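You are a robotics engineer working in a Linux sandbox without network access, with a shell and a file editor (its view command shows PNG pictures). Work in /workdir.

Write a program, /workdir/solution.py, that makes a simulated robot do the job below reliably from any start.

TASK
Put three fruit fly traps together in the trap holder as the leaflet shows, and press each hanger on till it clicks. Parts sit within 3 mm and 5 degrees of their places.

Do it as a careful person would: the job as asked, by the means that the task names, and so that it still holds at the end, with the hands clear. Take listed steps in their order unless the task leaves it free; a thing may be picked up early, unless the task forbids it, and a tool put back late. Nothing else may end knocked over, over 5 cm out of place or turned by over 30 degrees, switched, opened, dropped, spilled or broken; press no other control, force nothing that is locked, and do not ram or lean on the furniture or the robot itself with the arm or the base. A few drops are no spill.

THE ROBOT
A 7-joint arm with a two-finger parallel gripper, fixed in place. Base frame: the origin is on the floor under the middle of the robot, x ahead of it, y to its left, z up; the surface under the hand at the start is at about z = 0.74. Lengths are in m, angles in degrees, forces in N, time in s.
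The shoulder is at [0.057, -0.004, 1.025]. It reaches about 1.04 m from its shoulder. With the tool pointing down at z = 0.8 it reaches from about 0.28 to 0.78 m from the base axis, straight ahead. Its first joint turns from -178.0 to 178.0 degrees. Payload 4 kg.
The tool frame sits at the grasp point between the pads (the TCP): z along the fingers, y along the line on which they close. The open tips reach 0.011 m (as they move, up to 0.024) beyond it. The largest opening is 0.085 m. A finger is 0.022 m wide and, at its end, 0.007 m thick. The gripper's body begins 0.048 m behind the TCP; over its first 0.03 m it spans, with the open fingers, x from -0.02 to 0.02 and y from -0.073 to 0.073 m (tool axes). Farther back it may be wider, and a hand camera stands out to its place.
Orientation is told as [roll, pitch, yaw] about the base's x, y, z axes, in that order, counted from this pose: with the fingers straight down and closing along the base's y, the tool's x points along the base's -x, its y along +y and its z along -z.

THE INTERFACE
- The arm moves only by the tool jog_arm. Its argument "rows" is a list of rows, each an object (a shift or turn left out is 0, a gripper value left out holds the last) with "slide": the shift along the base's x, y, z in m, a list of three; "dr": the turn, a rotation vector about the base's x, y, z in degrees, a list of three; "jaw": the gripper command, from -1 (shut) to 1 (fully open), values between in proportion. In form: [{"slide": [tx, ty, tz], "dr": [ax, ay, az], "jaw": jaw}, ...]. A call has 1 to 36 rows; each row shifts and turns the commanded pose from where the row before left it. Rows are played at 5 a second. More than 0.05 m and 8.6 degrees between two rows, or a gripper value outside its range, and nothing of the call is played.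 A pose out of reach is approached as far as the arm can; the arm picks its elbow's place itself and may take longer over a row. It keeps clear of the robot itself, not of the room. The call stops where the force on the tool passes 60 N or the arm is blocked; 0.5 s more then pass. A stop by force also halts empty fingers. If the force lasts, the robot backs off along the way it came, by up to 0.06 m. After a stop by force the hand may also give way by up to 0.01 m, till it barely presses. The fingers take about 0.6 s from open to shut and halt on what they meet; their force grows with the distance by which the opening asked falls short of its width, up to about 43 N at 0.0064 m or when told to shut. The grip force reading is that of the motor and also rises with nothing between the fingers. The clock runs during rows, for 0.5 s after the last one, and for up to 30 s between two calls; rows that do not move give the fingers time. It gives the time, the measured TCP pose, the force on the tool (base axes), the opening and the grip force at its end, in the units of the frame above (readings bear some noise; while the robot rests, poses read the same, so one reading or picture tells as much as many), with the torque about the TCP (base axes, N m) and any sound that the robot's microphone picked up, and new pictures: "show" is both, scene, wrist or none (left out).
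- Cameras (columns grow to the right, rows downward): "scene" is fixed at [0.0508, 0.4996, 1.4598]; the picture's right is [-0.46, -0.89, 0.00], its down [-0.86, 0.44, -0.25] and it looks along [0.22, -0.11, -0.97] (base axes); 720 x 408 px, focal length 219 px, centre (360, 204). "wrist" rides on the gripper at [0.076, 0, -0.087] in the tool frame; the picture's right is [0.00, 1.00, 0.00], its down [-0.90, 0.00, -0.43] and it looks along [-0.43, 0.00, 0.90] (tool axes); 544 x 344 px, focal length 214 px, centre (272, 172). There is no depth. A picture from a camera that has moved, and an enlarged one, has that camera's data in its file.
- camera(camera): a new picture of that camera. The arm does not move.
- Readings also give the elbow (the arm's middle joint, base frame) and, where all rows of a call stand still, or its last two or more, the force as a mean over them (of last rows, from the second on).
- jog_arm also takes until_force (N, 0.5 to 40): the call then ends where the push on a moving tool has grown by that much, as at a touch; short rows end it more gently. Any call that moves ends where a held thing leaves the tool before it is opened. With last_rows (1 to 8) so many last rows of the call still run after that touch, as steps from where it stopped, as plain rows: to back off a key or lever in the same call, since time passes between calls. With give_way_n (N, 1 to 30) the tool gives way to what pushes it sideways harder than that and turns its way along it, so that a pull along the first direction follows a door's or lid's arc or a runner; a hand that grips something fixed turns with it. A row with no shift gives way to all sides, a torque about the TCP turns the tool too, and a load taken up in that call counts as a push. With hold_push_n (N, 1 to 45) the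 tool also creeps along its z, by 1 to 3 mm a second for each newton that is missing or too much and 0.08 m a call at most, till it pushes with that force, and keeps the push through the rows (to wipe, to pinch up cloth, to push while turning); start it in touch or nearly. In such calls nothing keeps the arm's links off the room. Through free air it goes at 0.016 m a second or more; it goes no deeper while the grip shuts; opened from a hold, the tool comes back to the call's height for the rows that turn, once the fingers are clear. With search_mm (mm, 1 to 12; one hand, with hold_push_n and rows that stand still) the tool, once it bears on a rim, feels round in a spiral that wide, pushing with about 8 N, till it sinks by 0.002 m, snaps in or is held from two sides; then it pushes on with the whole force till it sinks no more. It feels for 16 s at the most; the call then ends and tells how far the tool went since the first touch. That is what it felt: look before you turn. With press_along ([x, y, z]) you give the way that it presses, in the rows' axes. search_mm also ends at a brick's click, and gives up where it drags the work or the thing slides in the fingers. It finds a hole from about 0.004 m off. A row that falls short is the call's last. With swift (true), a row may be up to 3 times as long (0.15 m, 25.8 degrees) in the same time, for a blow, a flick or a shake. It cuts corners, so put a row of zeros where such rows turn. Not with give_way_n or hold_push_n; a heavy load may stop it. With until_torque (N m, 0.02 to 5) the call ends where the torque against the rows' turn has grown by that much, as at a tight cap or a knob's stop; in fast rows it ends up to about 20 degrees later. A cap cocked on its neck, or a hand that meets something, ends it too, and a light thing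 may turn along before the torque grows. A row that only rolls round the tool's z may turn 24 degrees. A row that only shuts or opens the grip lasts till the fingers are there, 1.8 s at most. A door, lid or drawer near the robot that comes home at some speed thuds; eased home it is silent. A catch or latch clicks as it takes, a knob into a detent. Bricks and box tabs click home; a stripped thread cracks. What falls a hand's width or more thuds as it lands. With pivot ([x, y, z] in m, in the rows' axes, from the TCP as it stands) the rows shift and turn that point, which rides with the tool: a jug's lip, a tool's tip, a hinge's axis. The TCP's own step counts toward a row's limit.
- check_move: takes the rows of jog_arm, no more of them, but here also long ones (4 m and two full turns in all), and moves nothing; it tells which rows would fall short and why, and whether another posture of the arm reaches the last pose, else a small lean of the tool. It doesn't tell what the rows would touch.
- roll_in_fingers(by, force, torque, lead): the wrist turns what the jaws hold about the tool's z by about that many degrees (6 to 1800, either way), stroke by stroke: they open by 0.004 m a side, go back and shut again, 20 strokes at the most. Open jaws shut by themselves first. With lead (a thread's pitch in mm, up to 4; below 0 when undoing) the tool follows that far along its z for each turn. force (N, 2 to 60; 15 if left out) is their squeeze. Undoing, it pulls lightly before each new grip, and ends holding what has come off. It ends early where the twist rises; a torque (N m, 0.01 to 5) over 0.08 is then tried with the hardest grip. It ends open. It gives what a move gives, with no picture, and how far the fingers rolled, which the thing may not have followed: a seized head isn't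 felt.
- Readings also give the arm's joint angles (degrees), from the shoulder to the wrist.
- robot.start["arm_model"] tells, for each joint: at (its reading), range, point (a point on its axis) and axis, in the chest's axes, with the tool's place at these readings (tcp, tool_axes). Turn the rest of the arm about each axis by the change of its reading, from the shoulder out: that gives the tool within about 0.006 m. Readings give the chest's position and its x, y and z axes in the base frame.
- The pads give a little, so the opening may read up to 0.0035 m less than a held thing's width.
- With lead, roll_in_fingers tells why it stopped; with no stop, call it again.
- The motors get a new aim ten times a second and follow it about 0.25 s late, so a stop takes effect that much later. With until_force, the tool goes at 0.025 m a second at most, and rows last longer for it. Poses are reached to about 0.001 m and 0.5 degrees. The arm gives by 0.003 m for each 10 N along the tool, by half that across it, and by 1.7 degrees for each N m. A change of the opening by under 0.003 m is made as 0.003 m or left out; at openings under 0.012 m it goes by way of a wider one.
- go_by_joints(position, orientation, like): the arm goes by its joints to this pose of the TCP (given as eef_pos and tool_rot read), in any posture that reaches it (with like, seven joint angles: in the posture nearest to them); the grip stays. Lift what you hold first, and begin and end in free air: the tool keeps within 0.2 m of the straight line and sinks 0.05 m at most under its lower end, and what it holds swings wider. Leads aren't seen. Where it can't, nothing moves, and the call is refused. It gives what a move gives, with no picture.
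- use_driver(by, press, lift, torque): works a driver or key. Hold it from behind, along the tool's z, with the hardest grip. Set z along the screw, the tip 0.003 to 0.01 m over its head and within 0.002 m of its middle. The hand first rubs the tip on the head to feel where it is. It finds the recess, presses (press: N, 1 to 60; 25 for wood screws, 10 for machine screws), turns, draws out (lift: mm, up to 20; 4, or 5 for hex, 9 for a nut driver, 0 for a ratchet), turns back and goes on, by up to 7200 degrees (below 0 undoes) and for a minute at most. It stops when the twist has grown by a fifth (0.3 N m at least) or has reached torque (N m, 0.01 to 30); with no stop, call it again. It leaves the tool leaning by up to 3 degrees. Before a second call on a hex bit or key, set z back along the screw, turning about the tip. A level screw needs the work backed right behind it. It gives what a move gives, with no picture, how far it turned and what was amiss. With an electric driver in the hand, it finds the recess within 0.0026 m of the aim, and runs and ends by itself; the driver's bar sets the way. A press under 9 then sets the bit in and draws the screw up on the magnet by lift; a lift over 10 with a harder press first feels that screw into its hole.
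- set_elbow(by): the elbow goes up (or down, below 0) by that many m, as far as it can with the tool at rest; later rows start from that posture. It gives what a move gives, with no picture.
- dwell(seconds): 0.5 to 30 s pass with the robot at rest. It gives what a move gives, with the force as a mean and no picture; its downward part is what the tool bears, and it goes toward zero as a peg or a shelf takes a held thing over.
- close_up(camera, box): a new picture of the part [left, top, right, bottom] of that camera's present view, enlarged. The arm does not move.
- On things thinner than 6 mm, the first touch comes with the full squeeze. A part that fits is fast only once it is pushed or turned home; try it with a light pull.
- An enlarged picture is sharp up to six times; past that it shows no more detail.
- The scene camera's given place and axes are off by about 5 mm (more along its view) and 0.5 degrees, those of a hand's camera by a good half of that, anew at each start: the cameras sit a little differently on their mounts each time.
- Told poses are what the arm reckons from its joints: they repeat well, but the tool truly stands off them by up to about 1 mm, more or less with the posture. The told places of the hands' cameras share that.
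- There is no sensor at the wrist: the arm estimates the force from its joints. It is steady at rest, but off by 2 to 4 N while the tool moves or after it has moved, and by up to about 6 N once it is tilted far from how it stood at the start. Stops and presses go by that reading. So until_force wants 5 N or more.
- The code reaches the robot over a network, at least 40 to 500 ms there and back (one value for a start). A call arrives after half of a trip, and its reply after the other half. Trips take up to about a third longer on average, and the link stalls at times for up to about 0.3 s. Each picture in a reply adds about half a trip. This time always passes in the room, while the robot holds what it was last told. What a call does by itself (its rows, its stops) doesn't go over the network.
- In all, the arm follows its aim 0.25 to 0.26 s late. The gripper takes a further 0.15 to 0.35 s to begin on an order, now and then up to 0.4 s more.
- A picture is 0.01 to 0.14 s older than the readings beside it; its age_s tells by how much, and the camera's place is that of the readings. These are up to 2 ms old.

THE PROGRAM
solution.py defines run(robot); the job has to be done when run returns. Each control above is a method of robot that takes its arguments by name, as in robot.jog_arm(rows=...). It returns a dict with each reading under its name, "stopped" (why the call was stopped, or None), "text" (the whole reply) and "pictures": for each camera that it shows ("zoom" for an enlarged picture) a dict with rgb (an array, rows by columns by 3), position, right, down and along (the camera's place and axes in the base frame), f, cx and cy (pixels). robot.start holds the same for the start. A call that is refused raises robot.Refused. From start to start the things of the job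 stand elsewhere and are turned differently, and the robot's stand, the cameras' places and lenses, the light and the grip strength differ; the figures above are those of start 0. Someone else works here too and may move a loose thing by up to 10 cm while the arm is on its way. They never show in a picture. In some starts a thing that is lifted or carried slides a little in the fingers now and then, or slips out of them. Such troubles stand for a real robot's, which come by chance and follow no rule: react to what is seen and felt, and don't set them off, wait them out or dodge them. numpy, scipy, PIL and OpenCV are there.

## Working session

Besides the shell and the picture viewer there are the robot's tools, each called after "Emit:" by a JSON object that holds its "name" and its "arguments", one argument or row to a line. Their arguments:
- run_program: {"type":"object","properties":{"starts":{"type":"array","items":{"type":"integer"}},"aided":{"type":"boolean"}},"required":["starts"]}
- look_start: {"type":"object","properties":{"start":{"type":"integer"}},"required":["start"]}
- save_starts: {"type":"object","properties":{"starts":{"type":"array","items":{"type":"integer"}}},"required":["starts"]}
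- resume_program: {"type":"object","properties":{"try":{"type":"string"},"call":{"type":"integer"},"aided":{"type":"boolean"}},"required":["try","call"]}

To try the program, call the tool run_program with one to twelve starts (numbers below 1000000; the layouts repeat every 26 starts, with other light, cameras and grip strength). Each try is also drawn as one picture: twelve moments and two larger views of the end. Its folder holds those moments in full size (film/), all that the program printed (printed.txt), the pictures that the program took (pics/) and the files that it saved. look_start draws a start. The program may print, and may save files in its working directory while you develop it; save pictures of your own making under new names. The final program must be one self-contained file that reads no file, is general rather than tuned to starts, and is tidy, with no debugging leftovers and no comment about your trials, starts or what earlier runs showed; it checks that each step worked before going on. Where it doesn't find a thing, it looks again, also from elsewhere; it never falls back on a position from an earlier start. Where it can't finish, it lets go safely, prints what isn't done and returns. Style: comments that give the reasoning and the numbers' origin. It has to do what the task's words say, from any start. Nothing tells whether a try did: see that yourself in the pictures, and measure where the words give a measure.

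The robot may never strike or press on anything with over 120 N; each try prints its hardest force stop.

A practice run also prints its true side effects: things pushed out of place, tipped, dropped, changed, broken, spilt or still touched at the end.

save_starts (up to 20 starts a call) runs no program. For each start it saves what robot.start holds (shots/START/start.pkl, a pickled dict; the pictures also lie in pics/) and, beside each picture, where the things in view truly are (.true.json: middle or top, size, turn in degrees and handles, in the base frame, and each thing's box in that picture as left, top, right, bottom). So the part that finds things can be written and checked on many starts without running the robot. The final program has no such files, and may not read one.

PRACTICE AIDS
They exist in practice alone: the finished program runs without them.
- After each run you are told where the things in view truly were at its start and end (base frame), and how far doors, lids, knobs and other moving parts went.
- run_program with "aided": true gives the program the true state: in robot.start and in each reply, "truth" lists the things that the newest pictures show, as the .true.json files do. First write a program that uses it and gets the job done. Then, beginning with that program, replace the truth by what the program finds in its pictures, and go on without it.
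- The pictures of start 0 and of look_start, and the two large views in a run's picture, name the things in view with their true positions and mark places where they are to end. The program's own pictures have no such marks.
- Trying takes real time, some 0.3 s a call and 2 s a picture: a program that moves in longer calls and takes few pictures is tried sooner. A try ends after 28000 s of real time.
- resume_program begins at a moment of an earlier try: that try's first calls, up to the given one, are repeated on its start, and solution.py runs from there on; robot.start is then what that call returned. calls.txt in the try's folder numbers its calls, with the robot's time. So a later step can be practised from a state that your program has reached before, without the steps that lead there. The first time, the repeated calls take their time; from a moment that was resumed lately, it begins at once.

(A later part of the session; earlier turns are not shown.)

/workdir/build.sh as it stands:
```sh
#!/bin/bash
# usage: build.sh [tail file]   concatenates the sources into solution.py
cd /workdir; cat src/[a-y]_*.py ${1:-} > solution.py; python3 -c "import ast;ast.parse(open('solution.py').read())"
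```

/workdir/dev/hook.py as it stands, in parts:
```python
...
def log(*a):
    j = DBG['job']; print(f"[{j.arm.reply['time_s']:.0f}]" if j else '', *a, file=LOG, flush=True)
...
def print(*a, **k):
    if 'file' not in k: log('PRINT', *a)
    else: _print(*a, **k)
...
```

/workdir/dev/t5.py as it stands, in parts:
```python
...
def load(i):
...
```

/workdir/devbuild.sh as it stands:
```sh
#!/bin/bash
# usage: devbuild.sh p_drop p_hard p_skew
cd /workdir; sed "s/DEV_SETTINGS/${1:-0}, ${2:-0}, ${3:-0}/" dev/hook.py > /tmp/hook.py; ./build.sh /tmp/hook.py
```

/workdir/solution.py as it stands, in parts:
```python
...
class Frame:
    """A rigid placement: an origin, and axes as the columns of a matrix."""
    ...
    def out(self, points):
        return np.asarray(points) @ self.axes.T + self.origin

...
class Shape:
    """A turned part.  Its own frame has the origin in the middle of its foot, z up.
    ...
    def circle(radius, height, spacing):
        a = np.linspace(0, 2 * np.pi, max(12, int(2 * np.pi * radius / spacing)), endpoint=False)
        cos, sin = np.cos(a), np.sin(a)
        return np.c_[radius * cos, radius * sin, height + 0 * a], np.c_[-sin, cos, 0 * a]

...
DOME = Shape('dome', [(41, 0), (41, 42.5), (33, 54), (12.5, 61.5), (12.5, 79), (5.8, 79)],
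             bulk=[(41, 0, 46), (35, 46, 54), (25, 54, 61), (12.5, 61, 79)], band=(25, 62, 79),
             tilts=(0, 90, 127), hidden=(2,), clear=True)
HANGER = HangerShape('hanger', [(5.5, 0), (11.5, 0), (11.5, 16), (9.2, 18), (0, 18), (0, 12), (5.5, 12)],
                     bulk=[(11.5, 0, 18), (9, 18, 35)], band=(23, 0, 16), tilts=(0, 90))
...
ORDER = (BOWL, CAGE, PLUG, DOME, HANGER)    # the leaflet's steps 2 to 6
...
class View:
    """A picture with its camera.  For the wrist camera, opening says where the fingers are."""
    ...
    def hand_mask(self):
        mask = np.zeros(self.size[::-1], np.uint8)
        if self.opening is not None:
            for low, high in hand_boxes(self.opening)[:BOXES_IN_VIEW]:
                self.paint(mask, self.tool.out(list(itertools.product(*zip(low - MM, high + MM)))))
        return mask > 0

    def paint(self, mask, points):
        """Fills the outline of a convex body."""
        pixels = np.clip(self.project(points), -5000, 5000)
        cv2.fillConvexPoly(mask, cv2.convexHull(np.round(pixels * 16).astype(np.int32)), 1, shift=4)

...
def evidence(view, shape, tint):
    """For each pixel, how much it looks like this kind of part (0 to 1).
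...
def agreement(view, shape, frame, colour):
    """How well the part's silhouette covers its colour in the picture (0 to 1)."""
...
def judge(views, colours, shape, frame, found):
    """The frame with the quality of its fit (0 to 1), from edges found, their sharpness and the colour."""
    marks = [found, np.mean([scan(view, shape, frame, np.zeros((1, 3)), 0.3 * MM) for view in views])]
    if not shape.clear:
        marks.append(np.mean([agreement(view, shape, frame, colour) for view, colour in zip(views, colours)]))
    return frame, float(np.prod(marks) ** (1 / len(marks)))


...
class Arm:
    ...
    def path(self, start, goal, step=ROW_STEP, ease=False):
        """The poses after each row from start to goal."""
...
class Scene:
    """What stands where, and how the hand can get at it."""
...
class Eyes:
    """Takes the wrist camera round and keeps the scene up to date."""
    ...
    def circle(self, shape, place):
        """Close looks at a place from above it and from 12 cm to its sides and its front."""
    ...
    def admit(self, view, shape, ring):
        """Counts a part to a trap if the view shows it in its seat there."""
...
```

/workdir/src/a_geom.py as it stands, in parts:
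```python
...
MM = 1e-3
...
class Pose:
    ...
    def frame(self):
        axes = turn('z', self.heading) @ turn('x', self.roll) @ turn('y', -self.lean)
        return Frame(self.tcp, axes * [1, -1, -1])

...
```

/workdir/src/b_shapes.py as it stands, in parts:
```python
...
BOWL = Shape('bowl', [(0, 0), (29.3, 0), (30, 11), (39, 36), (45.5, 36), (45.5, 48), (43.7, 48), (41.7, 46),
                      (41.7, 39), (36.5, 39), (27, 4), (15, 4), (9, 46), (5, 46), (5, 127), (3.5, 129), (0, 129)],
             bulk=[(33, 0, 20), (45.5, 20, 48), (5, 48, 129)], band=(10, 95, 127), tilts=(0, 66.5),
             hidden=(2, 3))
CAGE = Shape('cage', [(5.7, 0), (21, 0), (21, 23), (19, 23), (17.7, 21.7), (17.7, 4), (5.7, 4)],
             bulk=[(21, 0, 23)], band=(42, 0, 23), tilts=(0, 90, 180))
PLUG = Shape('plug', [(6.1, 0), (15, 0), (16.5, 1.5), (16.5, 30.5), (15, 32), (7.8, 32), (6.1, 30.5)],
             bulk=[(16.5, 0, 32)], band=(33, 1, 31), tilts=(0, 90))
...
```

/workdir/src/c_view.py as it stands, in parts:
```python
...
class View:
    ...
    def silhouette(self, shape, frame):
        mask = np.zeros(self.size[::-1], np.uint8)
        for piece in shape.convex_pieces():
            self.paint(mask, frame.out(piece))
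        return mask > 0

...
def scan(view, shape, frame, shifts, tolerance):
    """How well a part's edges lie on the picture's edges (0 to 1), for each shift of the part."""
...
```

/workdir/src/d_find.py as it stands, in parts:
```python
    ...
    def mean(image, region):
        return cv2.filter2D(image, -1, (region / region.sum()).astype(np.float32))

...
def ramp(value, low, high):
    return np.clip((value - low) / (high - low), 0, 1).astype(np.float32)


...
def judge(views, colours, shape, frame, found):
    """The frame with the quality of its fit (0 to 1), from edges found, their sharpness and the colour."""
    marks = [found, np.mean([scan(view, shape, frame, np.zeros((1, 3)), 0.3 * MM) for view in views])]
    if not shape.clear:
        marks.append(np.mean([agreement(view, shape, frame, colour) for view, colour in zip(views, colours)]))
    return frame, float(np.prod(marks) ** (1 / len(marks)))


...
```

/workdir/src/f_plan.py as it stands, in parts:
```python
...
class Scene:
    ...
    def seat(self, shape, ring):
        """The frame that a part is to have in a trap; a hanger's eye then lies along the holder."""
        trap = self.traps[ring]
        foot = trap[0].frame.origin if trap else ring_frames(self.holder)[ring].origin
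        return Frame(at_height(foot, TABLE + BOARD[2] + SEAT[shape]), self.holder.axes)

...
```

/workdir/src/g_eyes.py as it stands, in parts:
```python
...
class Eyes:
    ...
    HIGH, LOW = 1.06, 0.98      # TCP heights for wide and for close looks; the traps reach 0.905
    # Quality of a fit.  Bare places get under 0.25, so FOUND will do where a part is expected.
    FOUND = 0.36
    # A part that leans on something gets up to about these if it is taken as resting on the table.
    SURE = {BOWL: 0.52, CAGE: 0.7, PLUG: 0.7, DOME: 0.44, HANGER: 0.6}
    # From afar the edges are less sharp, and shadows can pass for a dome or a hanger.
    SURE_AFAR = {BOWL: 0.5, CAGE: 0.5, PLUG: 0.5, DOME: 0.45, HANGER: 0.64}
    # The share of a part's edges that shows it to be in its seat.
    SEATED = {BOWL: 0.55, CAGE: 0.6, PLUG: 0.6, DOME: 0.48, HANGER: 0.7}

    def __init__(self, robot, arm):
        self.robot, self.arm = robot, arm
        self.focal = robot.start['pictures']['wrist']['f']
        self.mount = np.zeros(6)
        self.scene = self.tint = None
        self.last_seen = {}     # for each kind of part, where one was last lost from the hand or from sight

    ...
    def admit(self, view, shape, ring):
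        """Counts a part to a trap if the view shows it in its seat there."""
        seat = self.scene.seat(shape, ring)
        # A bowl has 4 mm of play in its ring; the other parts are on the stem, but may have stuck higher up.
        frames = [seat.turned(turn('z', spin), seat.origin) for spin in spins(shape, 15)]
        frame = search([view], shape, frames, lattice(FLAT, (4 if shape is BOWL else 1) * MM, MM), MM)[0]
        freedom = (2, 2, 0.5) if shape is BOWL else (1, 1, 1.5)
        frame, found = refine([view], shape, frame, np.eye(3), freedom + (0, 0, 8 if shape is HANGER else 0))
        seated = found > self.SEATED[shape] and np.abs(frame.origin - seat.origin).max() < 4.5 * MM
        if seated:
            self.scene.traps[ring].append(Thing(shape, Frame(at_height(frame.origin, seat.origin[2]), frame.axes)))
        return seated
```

```bash
cd /workdir && cat > dev/t7.py <<'E'
import sys,pickle,re;sys.path.insert(0,'/workdir')
from solution import *
import solution
np.set_printoptions(precision=2,suppress=True)
for run in ('014_start0','014_start6'):
    V=pickle.load(open(f'runs/{run}/V.pkl','rb'));H=Frame(*V['holder']);tint=V['tint']
    views={v[4]:v for v in V['views']}
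    L=[(int(m[1]),m[2]) for m in re.finditer(r'v(\d+) fit (bowl|cage|plug|dome|hanger) found',open(f'runs/{run}/log.txt').read())]
    sc=Scene(None,H,None,None); E=Eyes.__new__(Eyes);E.scene=sc
    r0=solution.refine; out=[]
    def rf(*a,**k):
        f,fo=r0(*a,**k); out.append((f,fo)); return f,fo
    solution.refine=rf
    def q(v,s):
        f,fo=out[-1];c=evidence(v,s,tint)
        m=np.zeros(v.size[::-1],np.uint8);b=sc.traps[ring][0].frame
        v.paint(m,b.out(Shape.circle(.038,.048,.005)[0]));m=(m>0)&~v.hand_mask()
        lg=(v.log-tint)[m]; sat=lg.max(1)-lg.min(1)
        return f'{s.name} found {fo:.2f} q {judge([v],[c],s,f,fo)[1]:.2f} agree {agreement(v,s,f,c):.2f}'+(f' sat {np.percentile(sat,[25,50,75])}' if s is DOME else '')
    for i,(n,name) in enumerate(L):
        v=View(*views[n][:3]);ring=i%3;s=ORDER[i//3]
        ok=E.admit(v,s,ring);msg=q(v,s)
        if s is not HANGER:
            s2=ORDER[i//3+1];ok=E.admit(v,s2,ring);msg+='  | absent '+q(v,s2)
            if ok: sc.traps[ring].pop()
        if ring!=1: print(msg)
    solution.refine=r0
E
python3 dev/t7.py
```

```text
bowl found 0.72 q 0.79 agree 0.76  | absent cage found 0.44 q 0.00 agree 0.00
bowl found 0.70 q 0.75 agree 0.71  | absent cage found 0.38 q 0.00 agree 0.00
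cage found 0.96 q 0.73 agree 0.52  | absent plug found 0.58 q 0.00 agree 0.00
cage found 0.95 q 0.75 agree 0.60  | absent plug found 0.63 q 0.00 agree 0.00
plug found 0.87 q 0.75 agree 0.70  | absent dome found 0.50 q 0.50 agree 0.00 sat [0.88 1.13 1.97]
plug found 0.90 q 0.77 agree 0.71  | absent dome found 0.62 q 0.61 agree 0.00 sat [0.85 1.16 1.98]
dome found 0.69 q 0.66 agree 0.40 sat [0.09 0.13 0.22]  | absent hanger found 0.42 q 0.00 agree 0.00
dome found 0.69 q 0.67 agree 0.44 sat [0.08 0.13 0.19]  | absent hanger found 0.43 q 0.00 agree 0.00
hanger found 0.96 q 0.84 agree 0.75
hanger found 0.98 q 0.90 agree 0.89
bowl found 0.74 q 0.78 agree 0.71  | absent cage found 0.24 q 0.00 agree 0.00
bowl found 0.75 q 0.74 agree 0.60  | absent cage found 0.22 q 0.00 agree 0.00
cage found 0.89 q 0.66 agree 0.43  | absent plug found 0.52 q 0.00 agree 0.00
cage found 0.91 q 0.70 agree 0.48  | absent plug found 0.50 q 0.00 agree 0.00
plug found 0.88 q 0.76 agree 0.70  | absent dome found 0.45 q 0.47 agree 0.00 sat [0.64 1.1  1.74]
plug found 0.86 q 0.75 agree 0.69  | absent dome found 0.45 q 0.46 agree 0.00 sat [0.85 1.11 1.89]
dome found 0.63 q 0.60 agree 0.34 sat [0.07 0.11 0.19]  | absent hanger found 0.33 q 0.02 agree 0.00
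dome found 0.62 q 0.61 agree 0.31 sat [0.07 0.1  0.18]  | absent hanger found 0.38 q 0.00 agree 0.00
hanger found 0.97 q 0.88 agree 0.83
hanger found 0.96 q 0.91 agree 0.91
```

```bash
cd /workdir && python3 - <<'E'
def sub(path, old, new):
    s=open(path).read(); assert s.count(old)==1, (path, old[:60]); open(path,'w').write(s.replace(old,new))
sub('src/d_find.py','''    marks = [found, np.mean([scan(view, shape, frame, np.zeros((1, 3)), 0.3 * MM) for view in views])]
    if not shape.clear:
        marks.append(np.mean([agreement(view, shape, frame, colour) for view, colour in zip(views, colours)]))
    return frame, float(np.prod(marks) ** (1 / len(marks)))
''','''    edges = found * np.mean([scan(view, shape, frame, np.zeros((1, 3)), 0.3 * MM) for view in views])
    if shape.clear:     # it has no colour, but mutes what is behind it: a bowl's chroma falls from 1.1 to 0.15
        chroma = np.concatenate([np.ptp(view.log[view.silhouette(shape, frame)], axis=1) for view in views] + [[1]])
        return frame, float(np.sqrt(edges) * (1 - ramp(chroma, 0.3, 0.6).mean()))
    match = np.mean([agreement(view, shape, frame, colour) for view, colour in zip(views, colours)])
    return frame, float(np.cbrt(edges * match))
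''')
sub('src/g_eyes.py','''        seated = found > self.SEATED[shape] and np.abs(frame.origin - seat.origin).max() < 4.5 * MM
''','''        _, quality = judge([view], [evidence(view, shape, self.tint)], shape, frame, found)
        seated = found > self.SEATED[shape] and quality > self.FOUND and np.abs(frame.origin - seat.origin).max() < 4.5 * MM
''')
sub('src/g_eyes.py','SEATED = {BOWL: 0.55, CAGE: 0.6, PLUG: 0.6, DOME: 0.48, HANGER: 0.7}','SEATED = {BOWL: 0.52, CAGE: 0.65, PLUG: 0.65, DOME: 0.47, HANGER: 0.65}')
E
./build.sh; python3 dev/t7.py | grep dome | cut -c1-150; ./devbuild.sh 0 0 0
```

```text
Traceback (most recent call last):
  File "/workdir/dev/t7.py", line 22, in <module>
    ok=E.admit(v,s,ring);msg=q(v,s)
  File "/workdir/solution.py", line 1448, in admit
    _, quality = judge([view], [evidence(view, shape, self.tint)], shape, frame, found)
                                                      ^^^^^^^^^
AttributeError: 'Eyes' object has no attribute 'tint'
```

Emit:
{"name": "run_program", "arguments": {
  "starts": [1,2,3,4,5,7,8,9,10,11,12,26],
  "aided": true
}}

```text
start 1: the program ran to its end; ended at 1002 s after 372 calls; force stops 0; side effects: none; picture: runs/016_start1/film.png
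truly, at the start (base frame, m): trap bowl middle [0.301, 0.789, 0.804], turned 61.0 degrees; lure cage middle [0.378, 0.202, 0.751], turned 149.0 degrees; lure plug middle [0.291, 0.424, 0.756], turned -44.0 degrees; trap dome middle [0.699, 0.285, 0.779], turned -76.0 degrees; trap bowl middle [0.313, 0.573, 0.804], turned 175.0 degrees; lure cage middle [0.32, 0.245, 0.751], turned -135.0 degrees; lure plug middle [0.304, 0.356, 0.756], turned 15.0 degrees; trap dome middle [0.752, 0.024, 0.779], turned -14.0 degrees; trap bowl middle [0.127, 0.497, 0.804], turned -111.0 degrees; lure cage middle [0.604, 0.456, 0.751], turned -93.0 degrees; lure plug middle [0.489, 0.131, 0.756], turned -127.0 degrees; trap dome middle [0.603, 0.065, 0.779], turned 52.0 degrees; trap hanger middle [0.494, 0.277, 0.751], turned -28.0 degrees; trap hanger middle [0.544, 0.204, 0.751], turned -153.0 degrees; trap hanger middle [0.37, 0.305, 0.751], turned -153.0 degrees
truly, at the end (base frame, m): trap bowl middle [0.578, 0.329, 0.816], turned 16.0 degrees; lure cage middle [0.401, 0.507, 0.809], turned 179.0 degrees; lure plug middle [0.49, 0.418, 0.818], turned -59.0 degrees; trap dome middle [0.578, 0.329, 0.83], turned -137.0 degrees; trap bowl middle [0.401, 0.507, 0.816], turned 176.0 degrees; lure cage middle [0.49, 0.418, 0.809], turned -135.0 degrees; lure plug middle [0.579, 0.33, 0.818], turned 0.0 degrees; trap dome middle [0.49, 0.418, 0.83], turned 32.0 degrees; trap bowl middle [0.489, 0.418, 0.816], turned -141.0 degrees; lure cage middle [0.578, 0.329, 0.809], turned -168.0 degrees; lure plug middle [0.401, 0.507, 0.818], turned -83.0 degrees; trap dome middle [0.401, 0.507, 0.83], turned 97.0 degrees; trap hanger middle [0.578, 0.329, 0.887], turned -46.0 degrees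; trap hanger middle [0.489, 0.418, 0.887], turned -45.0 degrees; trap hanger middle [0.401, 0.507, 0.887], turned -46.0 degrees

start 2: the program ran to its end; ended at 1845 s after 536 calls; force stops 0; side effects: trap hanger on the floor; picture: runs/016_start2/film.png
truly, at the start (base frame, m): trap bowl middle [0.374, 0.764, 0.804], turned -139.0 degrees; lure cage middle [0.483, 0.27, 0.751], turned 123.0 degrees; lure plug middle [0.309, 0.622, 0.756], turned -81.0 degrees; trap dome middle [0.699, 0.289, 0.779], turned 160.0 degrees; trap bowl middle [0.218, 0.799, 0.804], turned 56.0 degrees; lure cage middle [0.381, 0.328, 0.751], turned 168.0 degrees; lure plug middle [0.443, 0.116, 0.756], turned 53.0 degrees; trap dome middle [0.82, 0.18, 0.779], turned 61.0 degrees; trap bowl middle [0.112, 0.456, 0.804], turned 1.0 degrees; lure cage middle [0.471, 0.557, 0.751], turned -54.0 degrees; lure plug middle [0.424, 0.207, 0.756], turned -33.0 degrees; trap dome middle [0.568, 0.137, 0.779], turned 173.0 degrees; trap hanger middle [0.603, 0.328, 0.751], turned 14.0 degrees; trap hanger middle [0.292, 0.284, 0.751], turned -29.0 degrees; trap hanger middle [0.579, 0.44, 0.751], turned 126.0 degrees; leaflet middle [0.641, 0.601, 0.873], turned -41.0 degrees
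truly, at the end (base frame, m): trap bowl middle [0.452, 0.454, 0.816], turned -154.0 degrees; lure cage middle [0.452, 0.454, 0.809], turned 138.0 degrees; lure plug middle [0.54, 0.366, 0.818], turned -109.0 degrees; trap dome middle [0.452, 0.455, 0.83], turned -171.0 degrees; trap bowl middle [0.364, 0.542, 0.816], turned 41.0 degrees; lure cage middle [0.364, 0.543, 0.809], turned -180.0 degrees; lure plug middle [0.365, 0.543, 0.818], turned 92.0 degrees; trap dome middle [0.54, 0.365, 0.83], turned 91.0 degrees; trap bowl middle [0.54, 0.365, 0.816], turned -101.0 degrees; lure cage middle [0.54, 0.365, 0.809], turned -144.0 degrees; lure plug middle [0.452, 0.454, 0.818], turned 0.0 degrees; trap dome middle [0.364, 0.542, 0.83], turned -141.0 degrees; trap hanger middle [0.364, 0.542, 0.887], turned -45.0 degrees

start 3: the program ran to its end; ended at 1900 s after 635 calls; force stops 0; side effects: none; picture: runs/016_start3/film.png
truly, at the start (base frame, m): trap bowl middle [0.063, 0.651, 0.804], turned -174.0 degrees; lure cage middle [0.382, 0.451, 0.751], turned 144.0 degrees; lure plug middle [0.269, 0.544, 0.756], turned 58.0 degrees; trap dome middle [0.495, 0.317, 0.779], turned -32.0 degrees; trap bowl middle [0.219, 0.838, 0.804], turned -140.0 degrees; lure cage middle [0.361, 0.282, 0.751], turned 79.0 degrees; lure plug middle [0.227, 0.482, 0.756], turned -108.0 degrees; trap dome middle [0.699, 0.314, 0.779], turned 89.0 degrees; trap bowl middle [0.312, 0.736, 0.804], turned -40.0 degrees; lure cage middle [0.249, 0.395, 0.751], turned 148.0 degrees; lure plug middle [0.107, 0.534, 0.756], turned 162.0 degrees; trap dome middle [0.58, 0.147, 0.779], turned -135.0 degrees; trap hanger middle [0.535, 0.536, 0.751], turned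 174.0 degrees; trap hanger middle [0.439, 0.407, 0.751], turned -30.0 degrees; trap hanger middle [0.611, 0.404, 0.751], turned 167.0 degrees
truly, at the end (base frame, m): trap bowl middle [0.365, 0.613, 0.816], turned 171.0 degrees; lure cage middle [0.382, 0.451, 0.751], turned 144.0 degrees; lure plug middle [0.365, 0.614, 0.818], turned 46.0 degrees; trap dome middle [0.365, 0.613, 0.83], turned -2.0 degrees; trap bowl middle [0.219, 0.838, 0.804], turned -140.0 degrees; lure cage middle [0.361, 0.282, 0.751], turned 79.0 degrees; lure plug middle [0.227, 0.482, 0.756], turned -108.0 degrees; trap dome middle [0.699, 0.314, 0.779], turned 89.0 degrees; trap bowl middle [0.541, 0.436, 0.817], turned -70.0 degrees; lure cage middle [0.365, 0.613, 0.809], turned 133.0 degrees; lure plug middle [0.107, 0.534, 0.756], turned 162.0 degrees; trap dome middle [0.58, 0.147, 0.779], turned -135.0 degrees; trap hanger middle [0.535, 0.536, 0.751], turned 174.0 degrees; trap hanger middle [0.365, 0.613, 0.887], turned 138.0 degrees; trap hanger middle [0.611, 0.404, 0.751], turned 167.0 degrees

start 4: the program ran to its end; ended at 919 s after 373 calls; force stops 0; side effects: none; picture: runs/016_start4/film.png
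truly, at the start (base frame, m): trap bowl middle [0.321, 0.785, 0.804], turned 133.0 degrees; lure cage middle [0.16, 0.338, 0.751], turned -130.0 degrees; lure plug middle [0.413, 0.272, 0.756], turned -24.0 degrees; trap dome middle [0.677, 0.258, 0.779], turned -31.0 degrees; trap bowl middle [0.287, 0.613, 0.804], turned -40.0 degrees; lure cage middle [0.286, 0.417, 0.751], turned -53.0 degrees; lure plug middle [0.366, 0.174, 0.756], turned 33.0 degrees; trap dome middle [0.689, 0.059, 0.779], turned 143.0 degrees; trap bowl middle [0.188, 0.515, 0.804], turned 34.0 degrees; lure cage middle [0.535, 0.413, 0.751], turned 26.0 degrees; lure plug middle [0.214, 0.37, 0.756], turned -48.0 degrees; trap dome middle [0.499, 0.048, 0.779], turned 15.0 degrees; trap hanger middle [0.596, 0.334, 0.751], turned -51.0 degrees; trap hanger middle [0.31, 0.2, 0.751], turned -123.0 degrees; trap hanger middle [0.394, 0.344, 0.751], turned -140.0 degrees
truly, at the end (base frame, m): trap bowl middle [0.54, 0.293, 0.816], turned 88.0 degrees; lure cage middle [0.453, 0.382, 0.809], turned -159.0 degrees; lure plug middle [0.453, 0.382, 0.818], turned -7.0 degrees; trap dome middle [0.54, 0.293, 0.83], turned -103.0 degrees; trap bowl middle [0.453, 0.382, 0.816], turned -53.0 degrees; lure cage middle [0.364, 0.47, 0.809], turned -47.0 degrees; lure plug middle [0.54, 0.294, 0.818], turned 34.0 degrees; trap dome middle [0.453, 0.382, 0.83], turned -171.0 degrees; trap bowl middle [0.364, 0.471, 0.816], turned 3.0 degrees; lure cage middle [0.54, 0.293, 0.809], turned -49.0 degrees; lure plug middle [0.363, 0.47, 0.818], turned -50.0 degrees; trap dome middle [0.364, 0.47, 0.83], turned 75.0 degrees; trap hanger middle [0.596, 0.334, 0.751], turned -51.0 degrees; trap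 hanger middle [0.364, 0.47, 0.889], turned 144.0 degrees; trap hanger middle [0.394, 0.344, 0.751], turned -140.0 degrees

start 5: the program ran to its end; ended at 1240 s after 513 calls; force stops 0; side effects: none; picture: runs/016_start5/film.png
truly, at the start (base frame, m): trap bowl middle [0.185, 0.713, 0.804], turned 159.0 degrees; lure cage middle [0.225, 0.575, 0.751], turned 172.0 degrees; lure plug middle [0.104, 0.643, 0.756], turned 57.0 degrees; trap dome middle [0.651, 0.232, 0.779], turned 91.0 degrees; trap bowl middle [0.124, 0.428, 0.804], turned 16.0 degrees; lure cage middle [0.359, 0.159, 0.751], turned -16.0 degrees; lure plug middle [0.244, 0.347, 0.756], turned 75.0 degrees; trap dome middle [0.764, 0.119, 0.779], turned -172.0 degrees; trap bowl middle [0.409, 0.552, 0.804], turned -155.0 degrees; lure cage middle [0.6, 0.378, 0.751], turned -103.0 degrees; lure plug middle [0.375, 0.322, 0.756], turned -30.0 degrees; trap dome middle [0.509, 0.158, 0.779], turned 29.0 degrees; trap hanger middle [0.293, 0.408, 0.751], turned -146.0 degrees; trap hanger middle [0.44, 0.272, 0.751], turned -16.0 degrees; trap hanger middle [0.435, 0.062, 0.751], turned 88.0 degrees
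truly, at the end (base frame, m): trap bowl middle [0.505, 0.328, 0.816], turned 114.0 degrees; lure cage middle [0.329, 0.506, 0.809], turned 149.0 degrees; lure plug middle [0.505, 0.327, 0.818], turned 15.0 degrees; trap dome middle [0.329, 0.506, 0.83], turned 125.0 degrees; trap bowl middle [0.329, 0.506, 0.816], turned -31.0 degrees; lure cage middle [0.504, 0.328, 0.809], turned -4.0 degrees; lure plug middle [0.329, 0.506, 0.818], turned 67.0 degrees; trap dome middle [0.505, 0.328, 0.83], turned -138.0 degrees; trap bowl middle [0.418, 0.418, 0.816], turned -157.0 degrees; lure cage middle [0.418, 0.419, 0.809], turned -29.0 degrees; lure plug middle [0.418, 0.419, 0.818], turned -37.0 degrees; trap dome middle [0.418, 0.419, 0.83], turned 58.0 degrees; trap hanger middle [0.418, 0.418, 0.889], turned -47.0 degrees; trap hanger middle [0.505, 0.328, 0.887], turned 137.0 degrees; trap hanger middle [0.329, 0.506, 0.887], turned -44.0 degrees

start 7: the program ran to its end; ended at 873 s after 355 calls; force stops 0; side effects: none; picture: runs/016_start7/film.png
truly, at the start (base frame, m): trap bowl middle [0.284, 0.673, 0.804], turned -66.0 degrees; lure cage middle [0.405, 0.527, 0.751], turned 130.0 degrees; lure plug middle [0.423, 0.103, 0.756], turned 149.0 degrees; trap dome middle [0.62, 0.276, 0.779], turned 67.0 degrees; trap bowl middle [0.062, 0.714, 0.804], turned -91.0 degrees; lure cage middle [0.223, 0.358, 0.751], turned 62.0 degrees; lure plug middle [0.427, 0.23, 0.756], turned -119.0 degrees; trap dome middle [0.578, 0.123, 0.779], turned 53.0 degrees; trap bowl middle [0.175, 0.533, 0.804], turned -158.0 degrees; lure cage middle [0.36, 0.591, 0.751], turned 87.0 degrees; lure plug middle [0.123, 0.433, 0.756], turned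 -80.0 degrees; trap dome middle [0.692, -0.011, 0.779], turned -25.0 degrees; trap hanger middle [0.478, 0.486, 0.751], turned 169.0 degrees; trap hanger middle [0.33, 0.175, 0.751], turned -48.0 degrees; trap hanger middle [0.271, 0.221, 0.751], turned -40.0 degrees; leaflet middle [0.662, 0.531, 0.873], turned -51.0 degrees
truly, at the end (base frame, m): trap bowl middle [0.417, 0.418, 0.816], turned -82.0 degrees; lure cage middle [0.507, 0.329, 0.809], turned 40.0 degrees; lure plug middle [0.418, 0.418, 0.818], turned -166.0 degrees; trap dome middle [0.507, 0.329, 0.83], turned 82.0 degrees; trap bowl middle [0.507, 0.33, 0.816], turned -151.0 degrees; lure cage middle [0.328, 0.506, 0.809], turned 63.0 degrees; lure plug middle [0.508, 0.33, 0.818], turned -104.0 degrees; trap dome middle [0.417, 0.419, 0.83], turned 98.0 degrees; trap bowl middle [0.328, 0.506, 0.816], turned -172.0 degrees; lure cage middle [0.418, 0.418, 0.809], turned 162.0 degrees; lure plug middle [0.328, 0.507, 0.818], turned -92.0 degrees; trap dome middle [0.327, 0.506, 0.83], turned 35.0 degrees; trap hanger middle [0.507, 0.33, 0.887], turned -45.0 degrees; trap hanger middle [0.328, 0.506, 0.887], turned 137.0 degrees; trap hanger middle [0.417, 0.418, 0.887], turned 136.0 degrees; leaflet middle [0.662, 0.531, 0.873], turned -51.0 degrees

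start 8: the program ran to its end; ended at 3324 s after 911 calls; force stops 0; side effects: trap hanger on the floor; picture: runs/016_start8/film.png
truly, at the start (base frame, m): trap bowl middle [0.277, 0.777, 0.804], turned -156.0 degrees; lure cage middle [0.147, 0.402, 0.751], turned 140.0 degrees; lure plug middle [0.214, 0.38, 0.756], turned 132.0 degrees; trap dome middle [0.591, 0.345, 0.779], turned -41.0 degrees; trap bowl middle [-0.056, 0.713, 0.804], turned -26.0 degrees; lure cage middle [0.345, 0.281, 0.751], turned 139.0 degrees; lure plug middle [0.205, 0.662, 0.756], turned 107.0 degrees; trap dome middle [0.573, 0.046, 0.779], turned 99.0 degrees; trap bowl middle [0.032, 0.591, 0.804], turned 52.0 degrees; lure cage middle [0.374, 0.172, 0.751], turned 125.0 degrees; lure plug middle [0.158, 0.569, 0.756], turned -81.0 degrees; trap dome middle [0.519, 0.191, 0.779], turned 163.0 degrees; trap hanger middle [0.474, 0.454, 0.751], turned -153.0 degrees; trap hanger middle [0.488, 0.486, 0.751], turned -82.0 degrees; trap hanger middle [0.194, 0.458, 0.751], turned 10.0 degrees
truly, at the end (base frame, m): trap bowl middle [0.47, 0.364, 0.816], turned 174.0 degrees; lure cage middle [0.47, 0.365, 0.809], turned 95.0 degrees; lure plug middle [0.293, 0.543, 0.818], turned 136.0 degrees; trap dome middle [0.47, 0.365, 0.83], turned 49.0 degrees; trap bowl middle [0.382, 0.454, 0.816], turned -71.0 degrees; lure cage middle [0.382, 0.454, 0.809], turned 155.0 degrees; lure plug middle [0.47, 0.365, 0.818], turned 74.0 degrees; trap dome middle [0.382, 0.454, 0.83], turned 144.0 degrees; trap bowl middle [0.293, 0.543, 0.816], turned 19.0 degrees; lure cage middle [0.293, 0.543, 0.809], turned 156.0 degrees; lure plug middle [0.382, 0.455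, 0.818], turned -112.0 degrees; trap dome middle [0.293, 0.544, 0.83], turned -149.0 degrees; trap hanger middle [0.382, 0.454, 0.887], turned 135.0 degrees; trap hanger middle [0.293, 0.543, 0.887], turned 135.0 degrees; leaflet middle [0.62, 0.604, 0.873], turned -56.0 degrees

start 9: the program ran to its end; ended at 846 s after 377 calls; force stops 0; side effects: none; picture: runs/016_start9/film.png
truly, at the start (base frame, m): trap bowl middle [0.267, 0.7, 0.804], turned -103.0 degrees; lure cage middle [0.372, 0.271, 0.751], turned -80.0 degrees; lure plug middle [0.246, 0.366, 0.756], turned -25.0 degrees; trap dome middle [0.667, 0.294, 0.779], turned -140.0 degrees; trap bowl middle [0.031, 0.729, 0.804], turned -136.0 degrees; lure cage middle [0.206, 0.526, 0.751], turned 35.0 degrees; lure plug middle [0.48, 0.566, 0.756], turned -121.0 degrees; trap dome middle [0.767, 0.126, 0.779], turned 150.0 degrees; trap bowl middle [0.059, 0.563, 0.804], turned -100.0 degrees; lure cage middle [0.394, 0.623, 0.751], turned 131.0 degrees; lure plug middle [0.619, 0.203, 0.756], turned 13.0 degrees; trap dome middle [0.459, 0.201, 0.779], turned -29.0 degrees; trap hanger middle [0.576, 0.486, 0.751], turned 17.0 degrees; trap hanger middle [0.319, 0.453, 0.751], turned 100.0 degrees; trap hanger middle [0.261, 0.5, 0.751], turned -140.0 degrees
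truly, at the end (base frame, m): trap bowl middle [0.453, 0.452, 0.816], turned -119.0 degrees; lure cage middle [0.364, 0.542, 0.809], turned -51.0 degrees; lure plug middle [0.365, 0.542, 0.818], turned -30.0 degrees; trap dome middle [0.453, 0.451, 0.83], turned -110.0 degrees; trap bowl middle [0.541, 0.364, 0.816], turned 179.0 degrees; lure cage middle [0.452, 0.452, 0.809], turned 5.0 degrees; lure plug middle [0.541, 0.363, 0.818], turned 150.0 degrees; trap dome middle [0.541, 0.363, 0.83], turned -180.0 degrees; trap bowl middle [0.364, 0.541, 0.816], turned -130.0 degrees; lure cage middle [0.541, 0.363, 0.809], turned 27.0 degrees; lure plug middle [0.453, 0.452, 0.818], turned 42.0 degrees; trap dome middle [0.364, 0.541, 0.83], turned 16.0 degrees; trap hanger middle [0.541, 0.364, 0.887], turned -45.0 degrees; trap hanger middle [0.453, 0.452, 0.887], turned -46.0 degrees; trap hanger middle [0.364, 0.541, 0.887], turned 135.0 degrees

start 10: the program ran to its end; ended at 931 s after 443 calls; force stops 0; side effects: none; picture: runs/016_start10/film.png
truly, at the start (base frame, m): trap bowl middle [0.697, 0.254, 0.804], turned -154.0 degrees; lure cage middle [0.43, -0.103, 0.751], turned 31.0 degrees; lure plug middle [0.669, 0.139, 0.756], turned -60.0 degrees; trap dome middle [0.541, -0.337, 0.779], turned 26.0 degrees; trap bowl middle [0.548, 0.411, 0.804], turned 17.0 degrees; lure cage middle [0.664, -0.026, 0.751], turned 71.0 degrees; lure plug middle [0.362, -0.047, 0.756], turned 7.0 degrees; trap dome middle [0.438, -0.454, 0.779], turned -173.0 degrees; trap bowl middle [0.369, 0.156, 0.804], turned 95.0 degrees; lure cage middle [0.639, 0.066, 0.751], turned 97.0 degrees; lure plug middle [0.437, 0.03, 0.756],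 turned -22.0 degrees; trap dome middle [0.401, -0.251, 0.779], turned 42.0 degrees; trap hanger middle [0.603, -0.077, 0.752], turned 64.0 degrees; trap hanger middle [0.365, -0.109, 0.751], turned -34.0 degrees; trap hanger middle [0.658, -0.418, 0.751], turned 115.0 degrees
truly, at the end (base frame, m): trap bowl middle [0.541, -0.176, 0.816], turned 161.0 degrees; lure cage middle [0.54, 0.074, 0.809], turned 46.0 degrees; lure plug middle [0.541, -0.176, 0.818], turned -166.0 degrees; trap dome middle [0.541, -0.049, 0.83], turned 46.0 degrees; trap bowl middle [0.541, 0.074, 0.816], turned -20.0 degrees; lure cage middle [0.541, -0.176, 0.809], turned 25.0 degrees; lure plug middle [0.54, 0.074, 0.818], turned 39.0 degrees; trap dome middle [0.541, -0.176, 0.83], turned -141.0 degrees; trap bowl middle [0.54, -0.049, 0.816], turned 40.0 degrees; lure cage middle [0.54, -0.049, 0.809], turned -23.0 degrees; lure plug middle [0.541, -0.05, 0.818], turned -48.0 degrees; trap dome middle [0.54, 0.073, 0.83], turned 88.0 degrees; trap hanger middle [0.542, -0.176, 0.889], turned -90.0 degrees; trap hanger middle [0.54, -0.049, 0.887], turned 91.0 degrees; trap hanger middle [0.541, 0.074, 0.887], turned -91.0 degrees; leaflet middle [0.821, -0.104, 0.873], turned -93.0 degrees

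start 11: the program ran to its end; ended at 1138 s after 488 calls; force stops 0; side effects: none; picture: runs/016_start11/film.png
truly, at the start (base frame, m): trap bowl middle [0.317, 0.706, 0.804], turned 140.0 degrees; lure cage middle [0.49, 0.239, 0.751], turned 71.0 degrees; lure plug middle [0.206, 0.529, 0.756], turned 71.0 degrees; trap dome middle [0.652, 0.265, 0.779], turned -146.0 degrees; trap bowl middle [0.002, 0.715, 0.804], turned -6.0 degrees; lure cage middle [0.495, 0.589, 0.751], turned 24.0 degrees; lure plug middle [0.59, 0.455, 0.756], turned -115.0 degrees; trap dome middle [0.757, 0.067, 0.779], turned -79.0 degrees; trap bowl middle [0.296, 0.318, 0.804], turned 162.0 degrees; lure cage middle [0.423, 0.194, 0.751], turned -143.0 degrees; lure plug middle [0.22, 0.401, 0.756], turned -152.0 degrees; trap dome middle [0.558, 0.059, 0.779], turned 158.0 degrees; trap hanger middle [0.303, 0.45, 0.751], turned 155.0 degrees; trap hanger middle [0.542, 0.177, 0.751], turned -99.0 degrees; trap hanger middle [0.544, 0.523, 0.751], turned -88.0 degrees
truly, at the end (base frame, m): trap bowl middle [0.454, 0.453, 0.816], turned 125.0 degrees; lure cage middle [0.365, 0.542, 0.809], turned 101.0 degrees; lure plug middle [0.455, 0.453, 0.818], turned 44.0 degrees; trap dome middle [0.366, 0.541, 0.83], turned -116.0 degrees; trap bowl middle [0.541, 0.363, 0.816], turned 41.0 degrees; lure cage middle [0.542, 0.363, 0.809], turned 87.0 degrees; lure plug middle [0.542, 0.363, 0.818], turned -58.0 degrees; trap dome middle [0.542, 0.363, 0.83], turned -49.0 degrees; trap bowl middle [0.366, 0.542, 0.816], turned 177.0 degrees; lure cage middle [0.454, 0.452, 0.809], turned -113.0 degrees; lure plug middle [0.367, 0.542, 0.818],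 turned -173.0 degrees; trap dome middle [0.454, 0.452, 0.83], turned -172.0 degrees; trap hanger middle [0.454, 0.453, 0.887], turned -47.0 degrees; trap hanger middle [0.366, 0.542, 0.887], turned 136.0 degrees; trap hanger middle [0.541, 0.363, 0.887], turned 133.0 degrees

start 12: the program ran to its end; ended at 916 s after 297 calls; force stops 0; side effects: none; picture: runs/016_start12/film.png
truly, at the start (base frame, m): trap bowl middle [0.521, 0.162, 0.804], turned -166.0 degrees; lure cage middle [0.646, 0.235, 0.751], turned -99.0 degrees; lure plug middle [0.432, -0.198, 0.756], turned -174.0 degrees; trap dome middle [0.675, -0.347, 0.779], turned 55.0 degrees; trap bowl middle [0.341, 0.31, 0.804], turned 94.0 degrees; lure cage middle [0.275, -0.037, 0.751], turned 110.0 degrees; lure plug middle [0.668, 0.04, 0.756], turned -99.0 degrees; trap dome middle [0.425, -0.481, 0.779], turned 39.0 degrees; trap bowl middle [0.347, 0.161, 0.804], turned 8.0 degrees; lure cage middle [0.317, 0.066, 0.751], turned 67.0 degrees; lure plug middle [0.357, -0.346, 0.756], turned -62.0 degrees; trap dome middle [0.371, -0.092, 0.779], turned -100.0 degrees; trap hanger middle [0.442, -0.269, 0.751], turned -94.0 degrees; trap hanger middle [0.406, 0.018, 0.751], turned -83.0 degrees; trap hanger middle [0.69, -0.065, 0.751], turned -94.0 degrees
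truly, at the end (base frame, m): trap bowl middle [0.541, 0.026, 0.816], turned 164.0 degrees; lure cage middle [0.541, 0.026, 0.809], turned -114.0 degrees; lure plug middle [0.542, -0.101, 0.818], turned -162.0 degrees; trap dome middle [0.54, -0.226, 0.83], turned 25.0 degrees; trap bowl middle [0.541, -0.1, 0.816], turned 35.0 degrees; lure cage middle [0.541, -0.226, 0.809], turned 94.0 degrees; lure plug middle [0.541, -0.226, 0.818], turned -146.0 degrees; trap dome middle [0.541, 0.026, 0.83], turned 100.0 degrees; trap bowl middle [0.54, -0.226, 0.816], turned -51.0 degrees; lure cage middle [0.541, -0.1, 0.809], turned 37.0 degrees; lure plug middle [0.54, 0.027, 0.818], turned -15.0 degrees; trap dome middle [0.542, -0.1, 0.83], turned -85.0 degrees; trap hanger middle [0.541, 0.026, 0.887], turned 90.0 degrees; trap hanger middle [0.541, -0.1, 0.887], turned 90.0 degrees; trap hanger middle [0.69, -0.065, 0.751], turned -94.0 degrees; leaflet middle [0.822, -0.036, 0.873], turned -88.0 degrees

start 26: the program ran to its end; ended at 851 s after 384 calls; force stops 0; side effects: none; picture: runs/016_start26/film.png
truly, at the start (base frame, m): trap bowl middle [0.271, 0.705, 0.804], turned 143.0 degrees; lure cage middle [0.509, 0.57, 0.751], turned 173.0 degrees; lure plug middle [0.156, 0.415, 0.756], turned -20.0 degrees; trap dome middle [0.581, 0.483, 0.779], turned 172.0 degrees; trap bowl middle [-0.035, 0.727, 0.804], turned 52.0 degrees; lure cage middle [0.294, 0.352, 0.751], turned 175.0 degrees; lure plug middle [0.399, 0.692, 0.756], turned -20.0 degrees; trap dome middle [0.657, 0.021, 0.779], turned 99.0 degrees; trap bowl middle [0.073, 0.618, 0.804], turned -150.0 degrees; lure cage middle [0.159, 0.539, 0.751], turned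 103.0 degrees; lure plug middle [0.411, 0.343, 0.756], turned -92.0 degrees; trap dome middle [0.646, 0.272, 0.779], turned -178.0 degrees; trap hanger middle [0.55, 0.134, 0.751], turned -97.0 degrees; trap hanger middle [0.223, 0.395, 0.751], turned 77.0 degrees; trap hanger middle [0.69, 0.181, 0.751], turned -16.0 degrees
truly, at the end (base frame, m): trap bowl middle [0.419, 0.488, 0.816], turned 128.0 degrees; lure cage middle [0.505, 0.4, 0.809], turned 98.0 degrees; lure plug middle [0.331, 0.577, 0.818], turned -18.0 degrees; trap dome middle [0.506, 0.4, 0.83], turned 113.0 degrees; trap bowl middle [0.505, 0.4, 0.816], turned -7.0 degrees; lure cage middle [0.33, 0.577, 0.809], turned -170.0 degrees; lure plug middle [0.506, 0.4, 0.818], turned -139.0 degrees; trap dome middle [0.33, 0.578, 0.83], turned 173.0 degrees; trap bowl middle [0.33, 0.577, 0.816], turned -166.0 degrees; lure cage middle [0.419, 0.488, 0.809], turned 74.0 degrees; lure plug middle [0.419, 0.488, 0.818], turned -78.0 degrees; trap dome middle [0.419, 0.488, 0.83], turned -148.0 degrees; trap hanger middle [0.33, 0.577, 0.887], turned 136.0 degrees; trap hanger middle [0.419, 0.488, 0.887], turned -44.0 degrees; trap hanger middle [0.505, 0.4, 0.887], turned 137.0 degrees
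```

```bash
cd /workdir; for k in 1 2 3 4 5 7 8 9 10 11 12 26; do echo "== $k"; grep -hE "PRINT|stop=[^N]|thud|clicked False|end real|Trace" runs/016_start$k/log.txt | cut -c1-150 | awk '!s[substr($0,index($0," "))]++' | head -14; done
```

```text
== 1
[1002] PRINT All three traps are together, and each hanger has clicked.
[1002] end real 2007 cpu 174
== 2
[163]   #46 n15 stop=stopped in row 5: the held thing left the tool; the commande at[-22.3 -16.7  17.4] F[-1.4  1.4  0.8] o2.3 
[165] PRINT Looking again, since a free move ended early: stopped in row 5: the held thing left the tool; the commanded pose is now the measured one.
[311] PRINT Looking again, since the jaws did not close on the bowl as they should.
[916]   #301 n17 stop=stopped in row 3: the held thing left the tool; the commande at[ -0.4 -22.1   7.1] F[-0.8  1.1  0.3] o16.0 
[918] PRINT Looking again, since a free move ended early: stopped in row 3: the held thing left the tool; the commanded pose is now the measured one.
[918]   #302 n23 stop=None at[-40.1 -33.6  32. ] F[ 0.5  0.6 -0.6] o16.0 thud, thud
[1809] PRINT Leaving a step undone, since the hand cannot get at a hanger.
[1845] PRINT Trap 2 is not done: it lacks its hanger.
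[1845] end real 4102 cpu 1054
== 3
[131] PRINT Looking again, since the bowl does not sit as it should.
[1278]   #452 n10 stop=stopped in row 8: the arm was blocked (arm near the robot's  at[-35.7 -38.9  31.9] F[-0.9  0.9 -0.7] o23.7 
[1281] PRINT Looking again, since a free move ended early: stopped in row 8: the arm was blocked (arm near the robot's body); the commanded pose is no
[1281]   #453 n4 stop=stopped in row 3: the arm was blocked (arm near the robot's  at[-35.7 -38.8  32. ] F[ 0.1  0.5 -0.7] o23.7 
[1282] PRINT Looking again, since a free move ended early: stopped in row 3: the arm was blocked (arm near the robot's body); the commanded pose is no
[1282]   #454 n4 stop=stopped in row 3: the arm was blocked (arm near the robot's  at[-35.7 -38.8  32. ] F[ 0.7 -0.1 -0.5] o23.7 
[1283]   #455 n4 stop=stopped in row 3: the arm was blocked (arm near the robot's  at[-35.9 -39.1  32. ] F[ 1.1 -0.2 -0.8] o23.7 
[1284]   #456 n4 stop=stopped in row 3: the arm was blocked (arm near the robot's  at[-36.  -39.3  32. ] F[ 1.9 -0.1  0. ] o23.7 
[1285]   #457 n4 stop=stopped in row 3: the arm was blocked (arm near the robot's  at[-36.1 -39.6  32. ] F[ 1.   0.2 -0.8] o23.7 
[1900] PRINT Trap 2 is not done: it lacks its bowl, cage, plug, dome, hanger.
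[1900] end real 4048 cpu 889
== 4
[89] PRINT Looking again, since the bowl is no longer where it was.
[734]   #257 n5 stop=stopped in row 5: the force on the tool changed by as much a at[-17.4 -17.6   3.1] F[-0.3  1.1  0.7] o22.4 
[781]   pressed: clicked False sank 8.3 F5.3
[813]   pressed: clicked False sank 4.3 F4.5
[847]   pressed: clicked False sank 5.0 F5.3
[880]   pressed: clicked False sank 4.3 F5.4
[884] PRINT Leaving a step undone, since the hand cannot get at a hanger.
[919] PRINT Trap 1 is not done: its hanger has not clicked.
[919] end real 3031 cpu 775
== 5
[233] PRINT Looking again, since the jaws did not close on the cage as they should.
[379]   #147 n11 stop=stopped in row 6: the held thing left the tool; the commande at[-10.9 -12.5  13.6] F[-1.8  0.4  0.3] o25.2 
[381] PRINT Looking again, since a free move ended early: stopped in row 6: the held thing left the tool; the commanded pose is now the measured one.
[479]   #187 n16 stop=stopped in row 12: the held thing left the tool; the command at[  0.3 -11.3  13.6] F[-2.4 -0.6 -0.7] o26.4 
[483] PRINT Looking again, since a free move ended early: stopped in row 12: the held thing left the tool; the commanded pose is now the measured one.
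[1110]   pressed: clicked False sank 8.0 F4.4
[1153]   pressed: clicked False sank 4.5 F5.5
[1196]   pressed: clicked False sank 4.6 F6.0
[1240] PRINT All three traps are together, and each hanger has clicked.
[1240] end real 2818 cpu 172
== 7
[873] PRINT All three traps are together, and each hanger has clicked.
[873] end real 1839 cpu 179
== 8
[115]   #42 n26 stop=stopped in row 26: the held thing left the tool; the command at[-25.2 -24.7   6.7] F[-0.1  0.2  0.6] o16.1 
[122] PRINT Looking again, since a free move ended early: stopped in row 26: the held thing left the tool; the commanded pose is now the measured one.
[122]   #43 n19 stop=None at[-37.6 -33.   32. ] F[ 1.2  1.3 -0.4] o16.1 thud, thud
[933]   #237 n6 stop=stopped in row 6: the held thing left the tool; the commande at[-34.5 -15.   15.4] F[ 0.7  1.7 -0.4] o2.3 
[935] PRINT Looking again, since a free move ended early: stopped in row 6: the held thing left the tool; the commanded pose is now the measured one.
[2419]   #680 n22 stop=stopped in row 16: the held thing left the tool; the command at[  7.  -14.7  15.6] F[0.5 2.4 0.2] o16.1 thud
[2424] PRINT Looking again, since a free move ended early: stopped in row 16: the held thing left the tool; the commanded pose is now the measured one
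[3318] PRINT Leaving a step undone, since no further hanger was found.
[3324] PRINT Trap 3 is not done: it lacks its hanger.
[3324] end real 7531 cpu 2117
== 9
[262] PRINT Looking again, since the plug is no longer where it was.
[846] PRINT All three traps are together, and each hanger has clicked.
[846] end real 1810 cpu 164
== 10
[65]   #31 n18 stop=stopped in row 5: the held thing left the tool; the commande at[-39.5   2.2  17.6] F[ 0.6  0.3 -0.1] o3.2 
[66] PRINT Looking again, since a free move ended early: stopped in row 5: the held thing left the tool; the commanded pose is now the measured one.
[597]   pressed: clicked False sank 7.7 F4.6
[931] PRINT All three traps are together, and each hanger has clicked.
[931] end real 2107 cpu 159
== 11
[112]   #51 n32 stop=stopped in row 7: the held thing left the tool; the commande at[-39.2 -22.6  20.4] F[-0.1  1.1 -0.8] o1.6 
[114] PRINT Looking again, since a free move ended early: stopped in row 7: the held thing left the tool; the commanded pose is now the measured one.
[255]   #106 n5 stop=stopped in row 5: the force on the tool changed by as much a at[-27.7 -20.   13.5] F[-0.9  0.1 -2.4] o9.6 
[256] PRINT Looking again, since the bowl did not get down to the table.
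[879] PRINT Looking again, since the jaws did not close on the hanger as they should.
[1138] PRINT All three traps are together, and each hanger has clicked.
[1138] end real 2382 cpu 240
== 12
[879] PRINT Leaving a step undone, since the hand cannot get at a hanger.
[916] PRINT Trap 3 is not done: it lacks its hanger.
[916] end real 1958 cpu 272
== 26
[329] PRINT Looking again, since the plug is no longer where it was.
[851] PRINT All three traps are together, and each hanger has clicked.
[851] end real 1746 cpu 136
```

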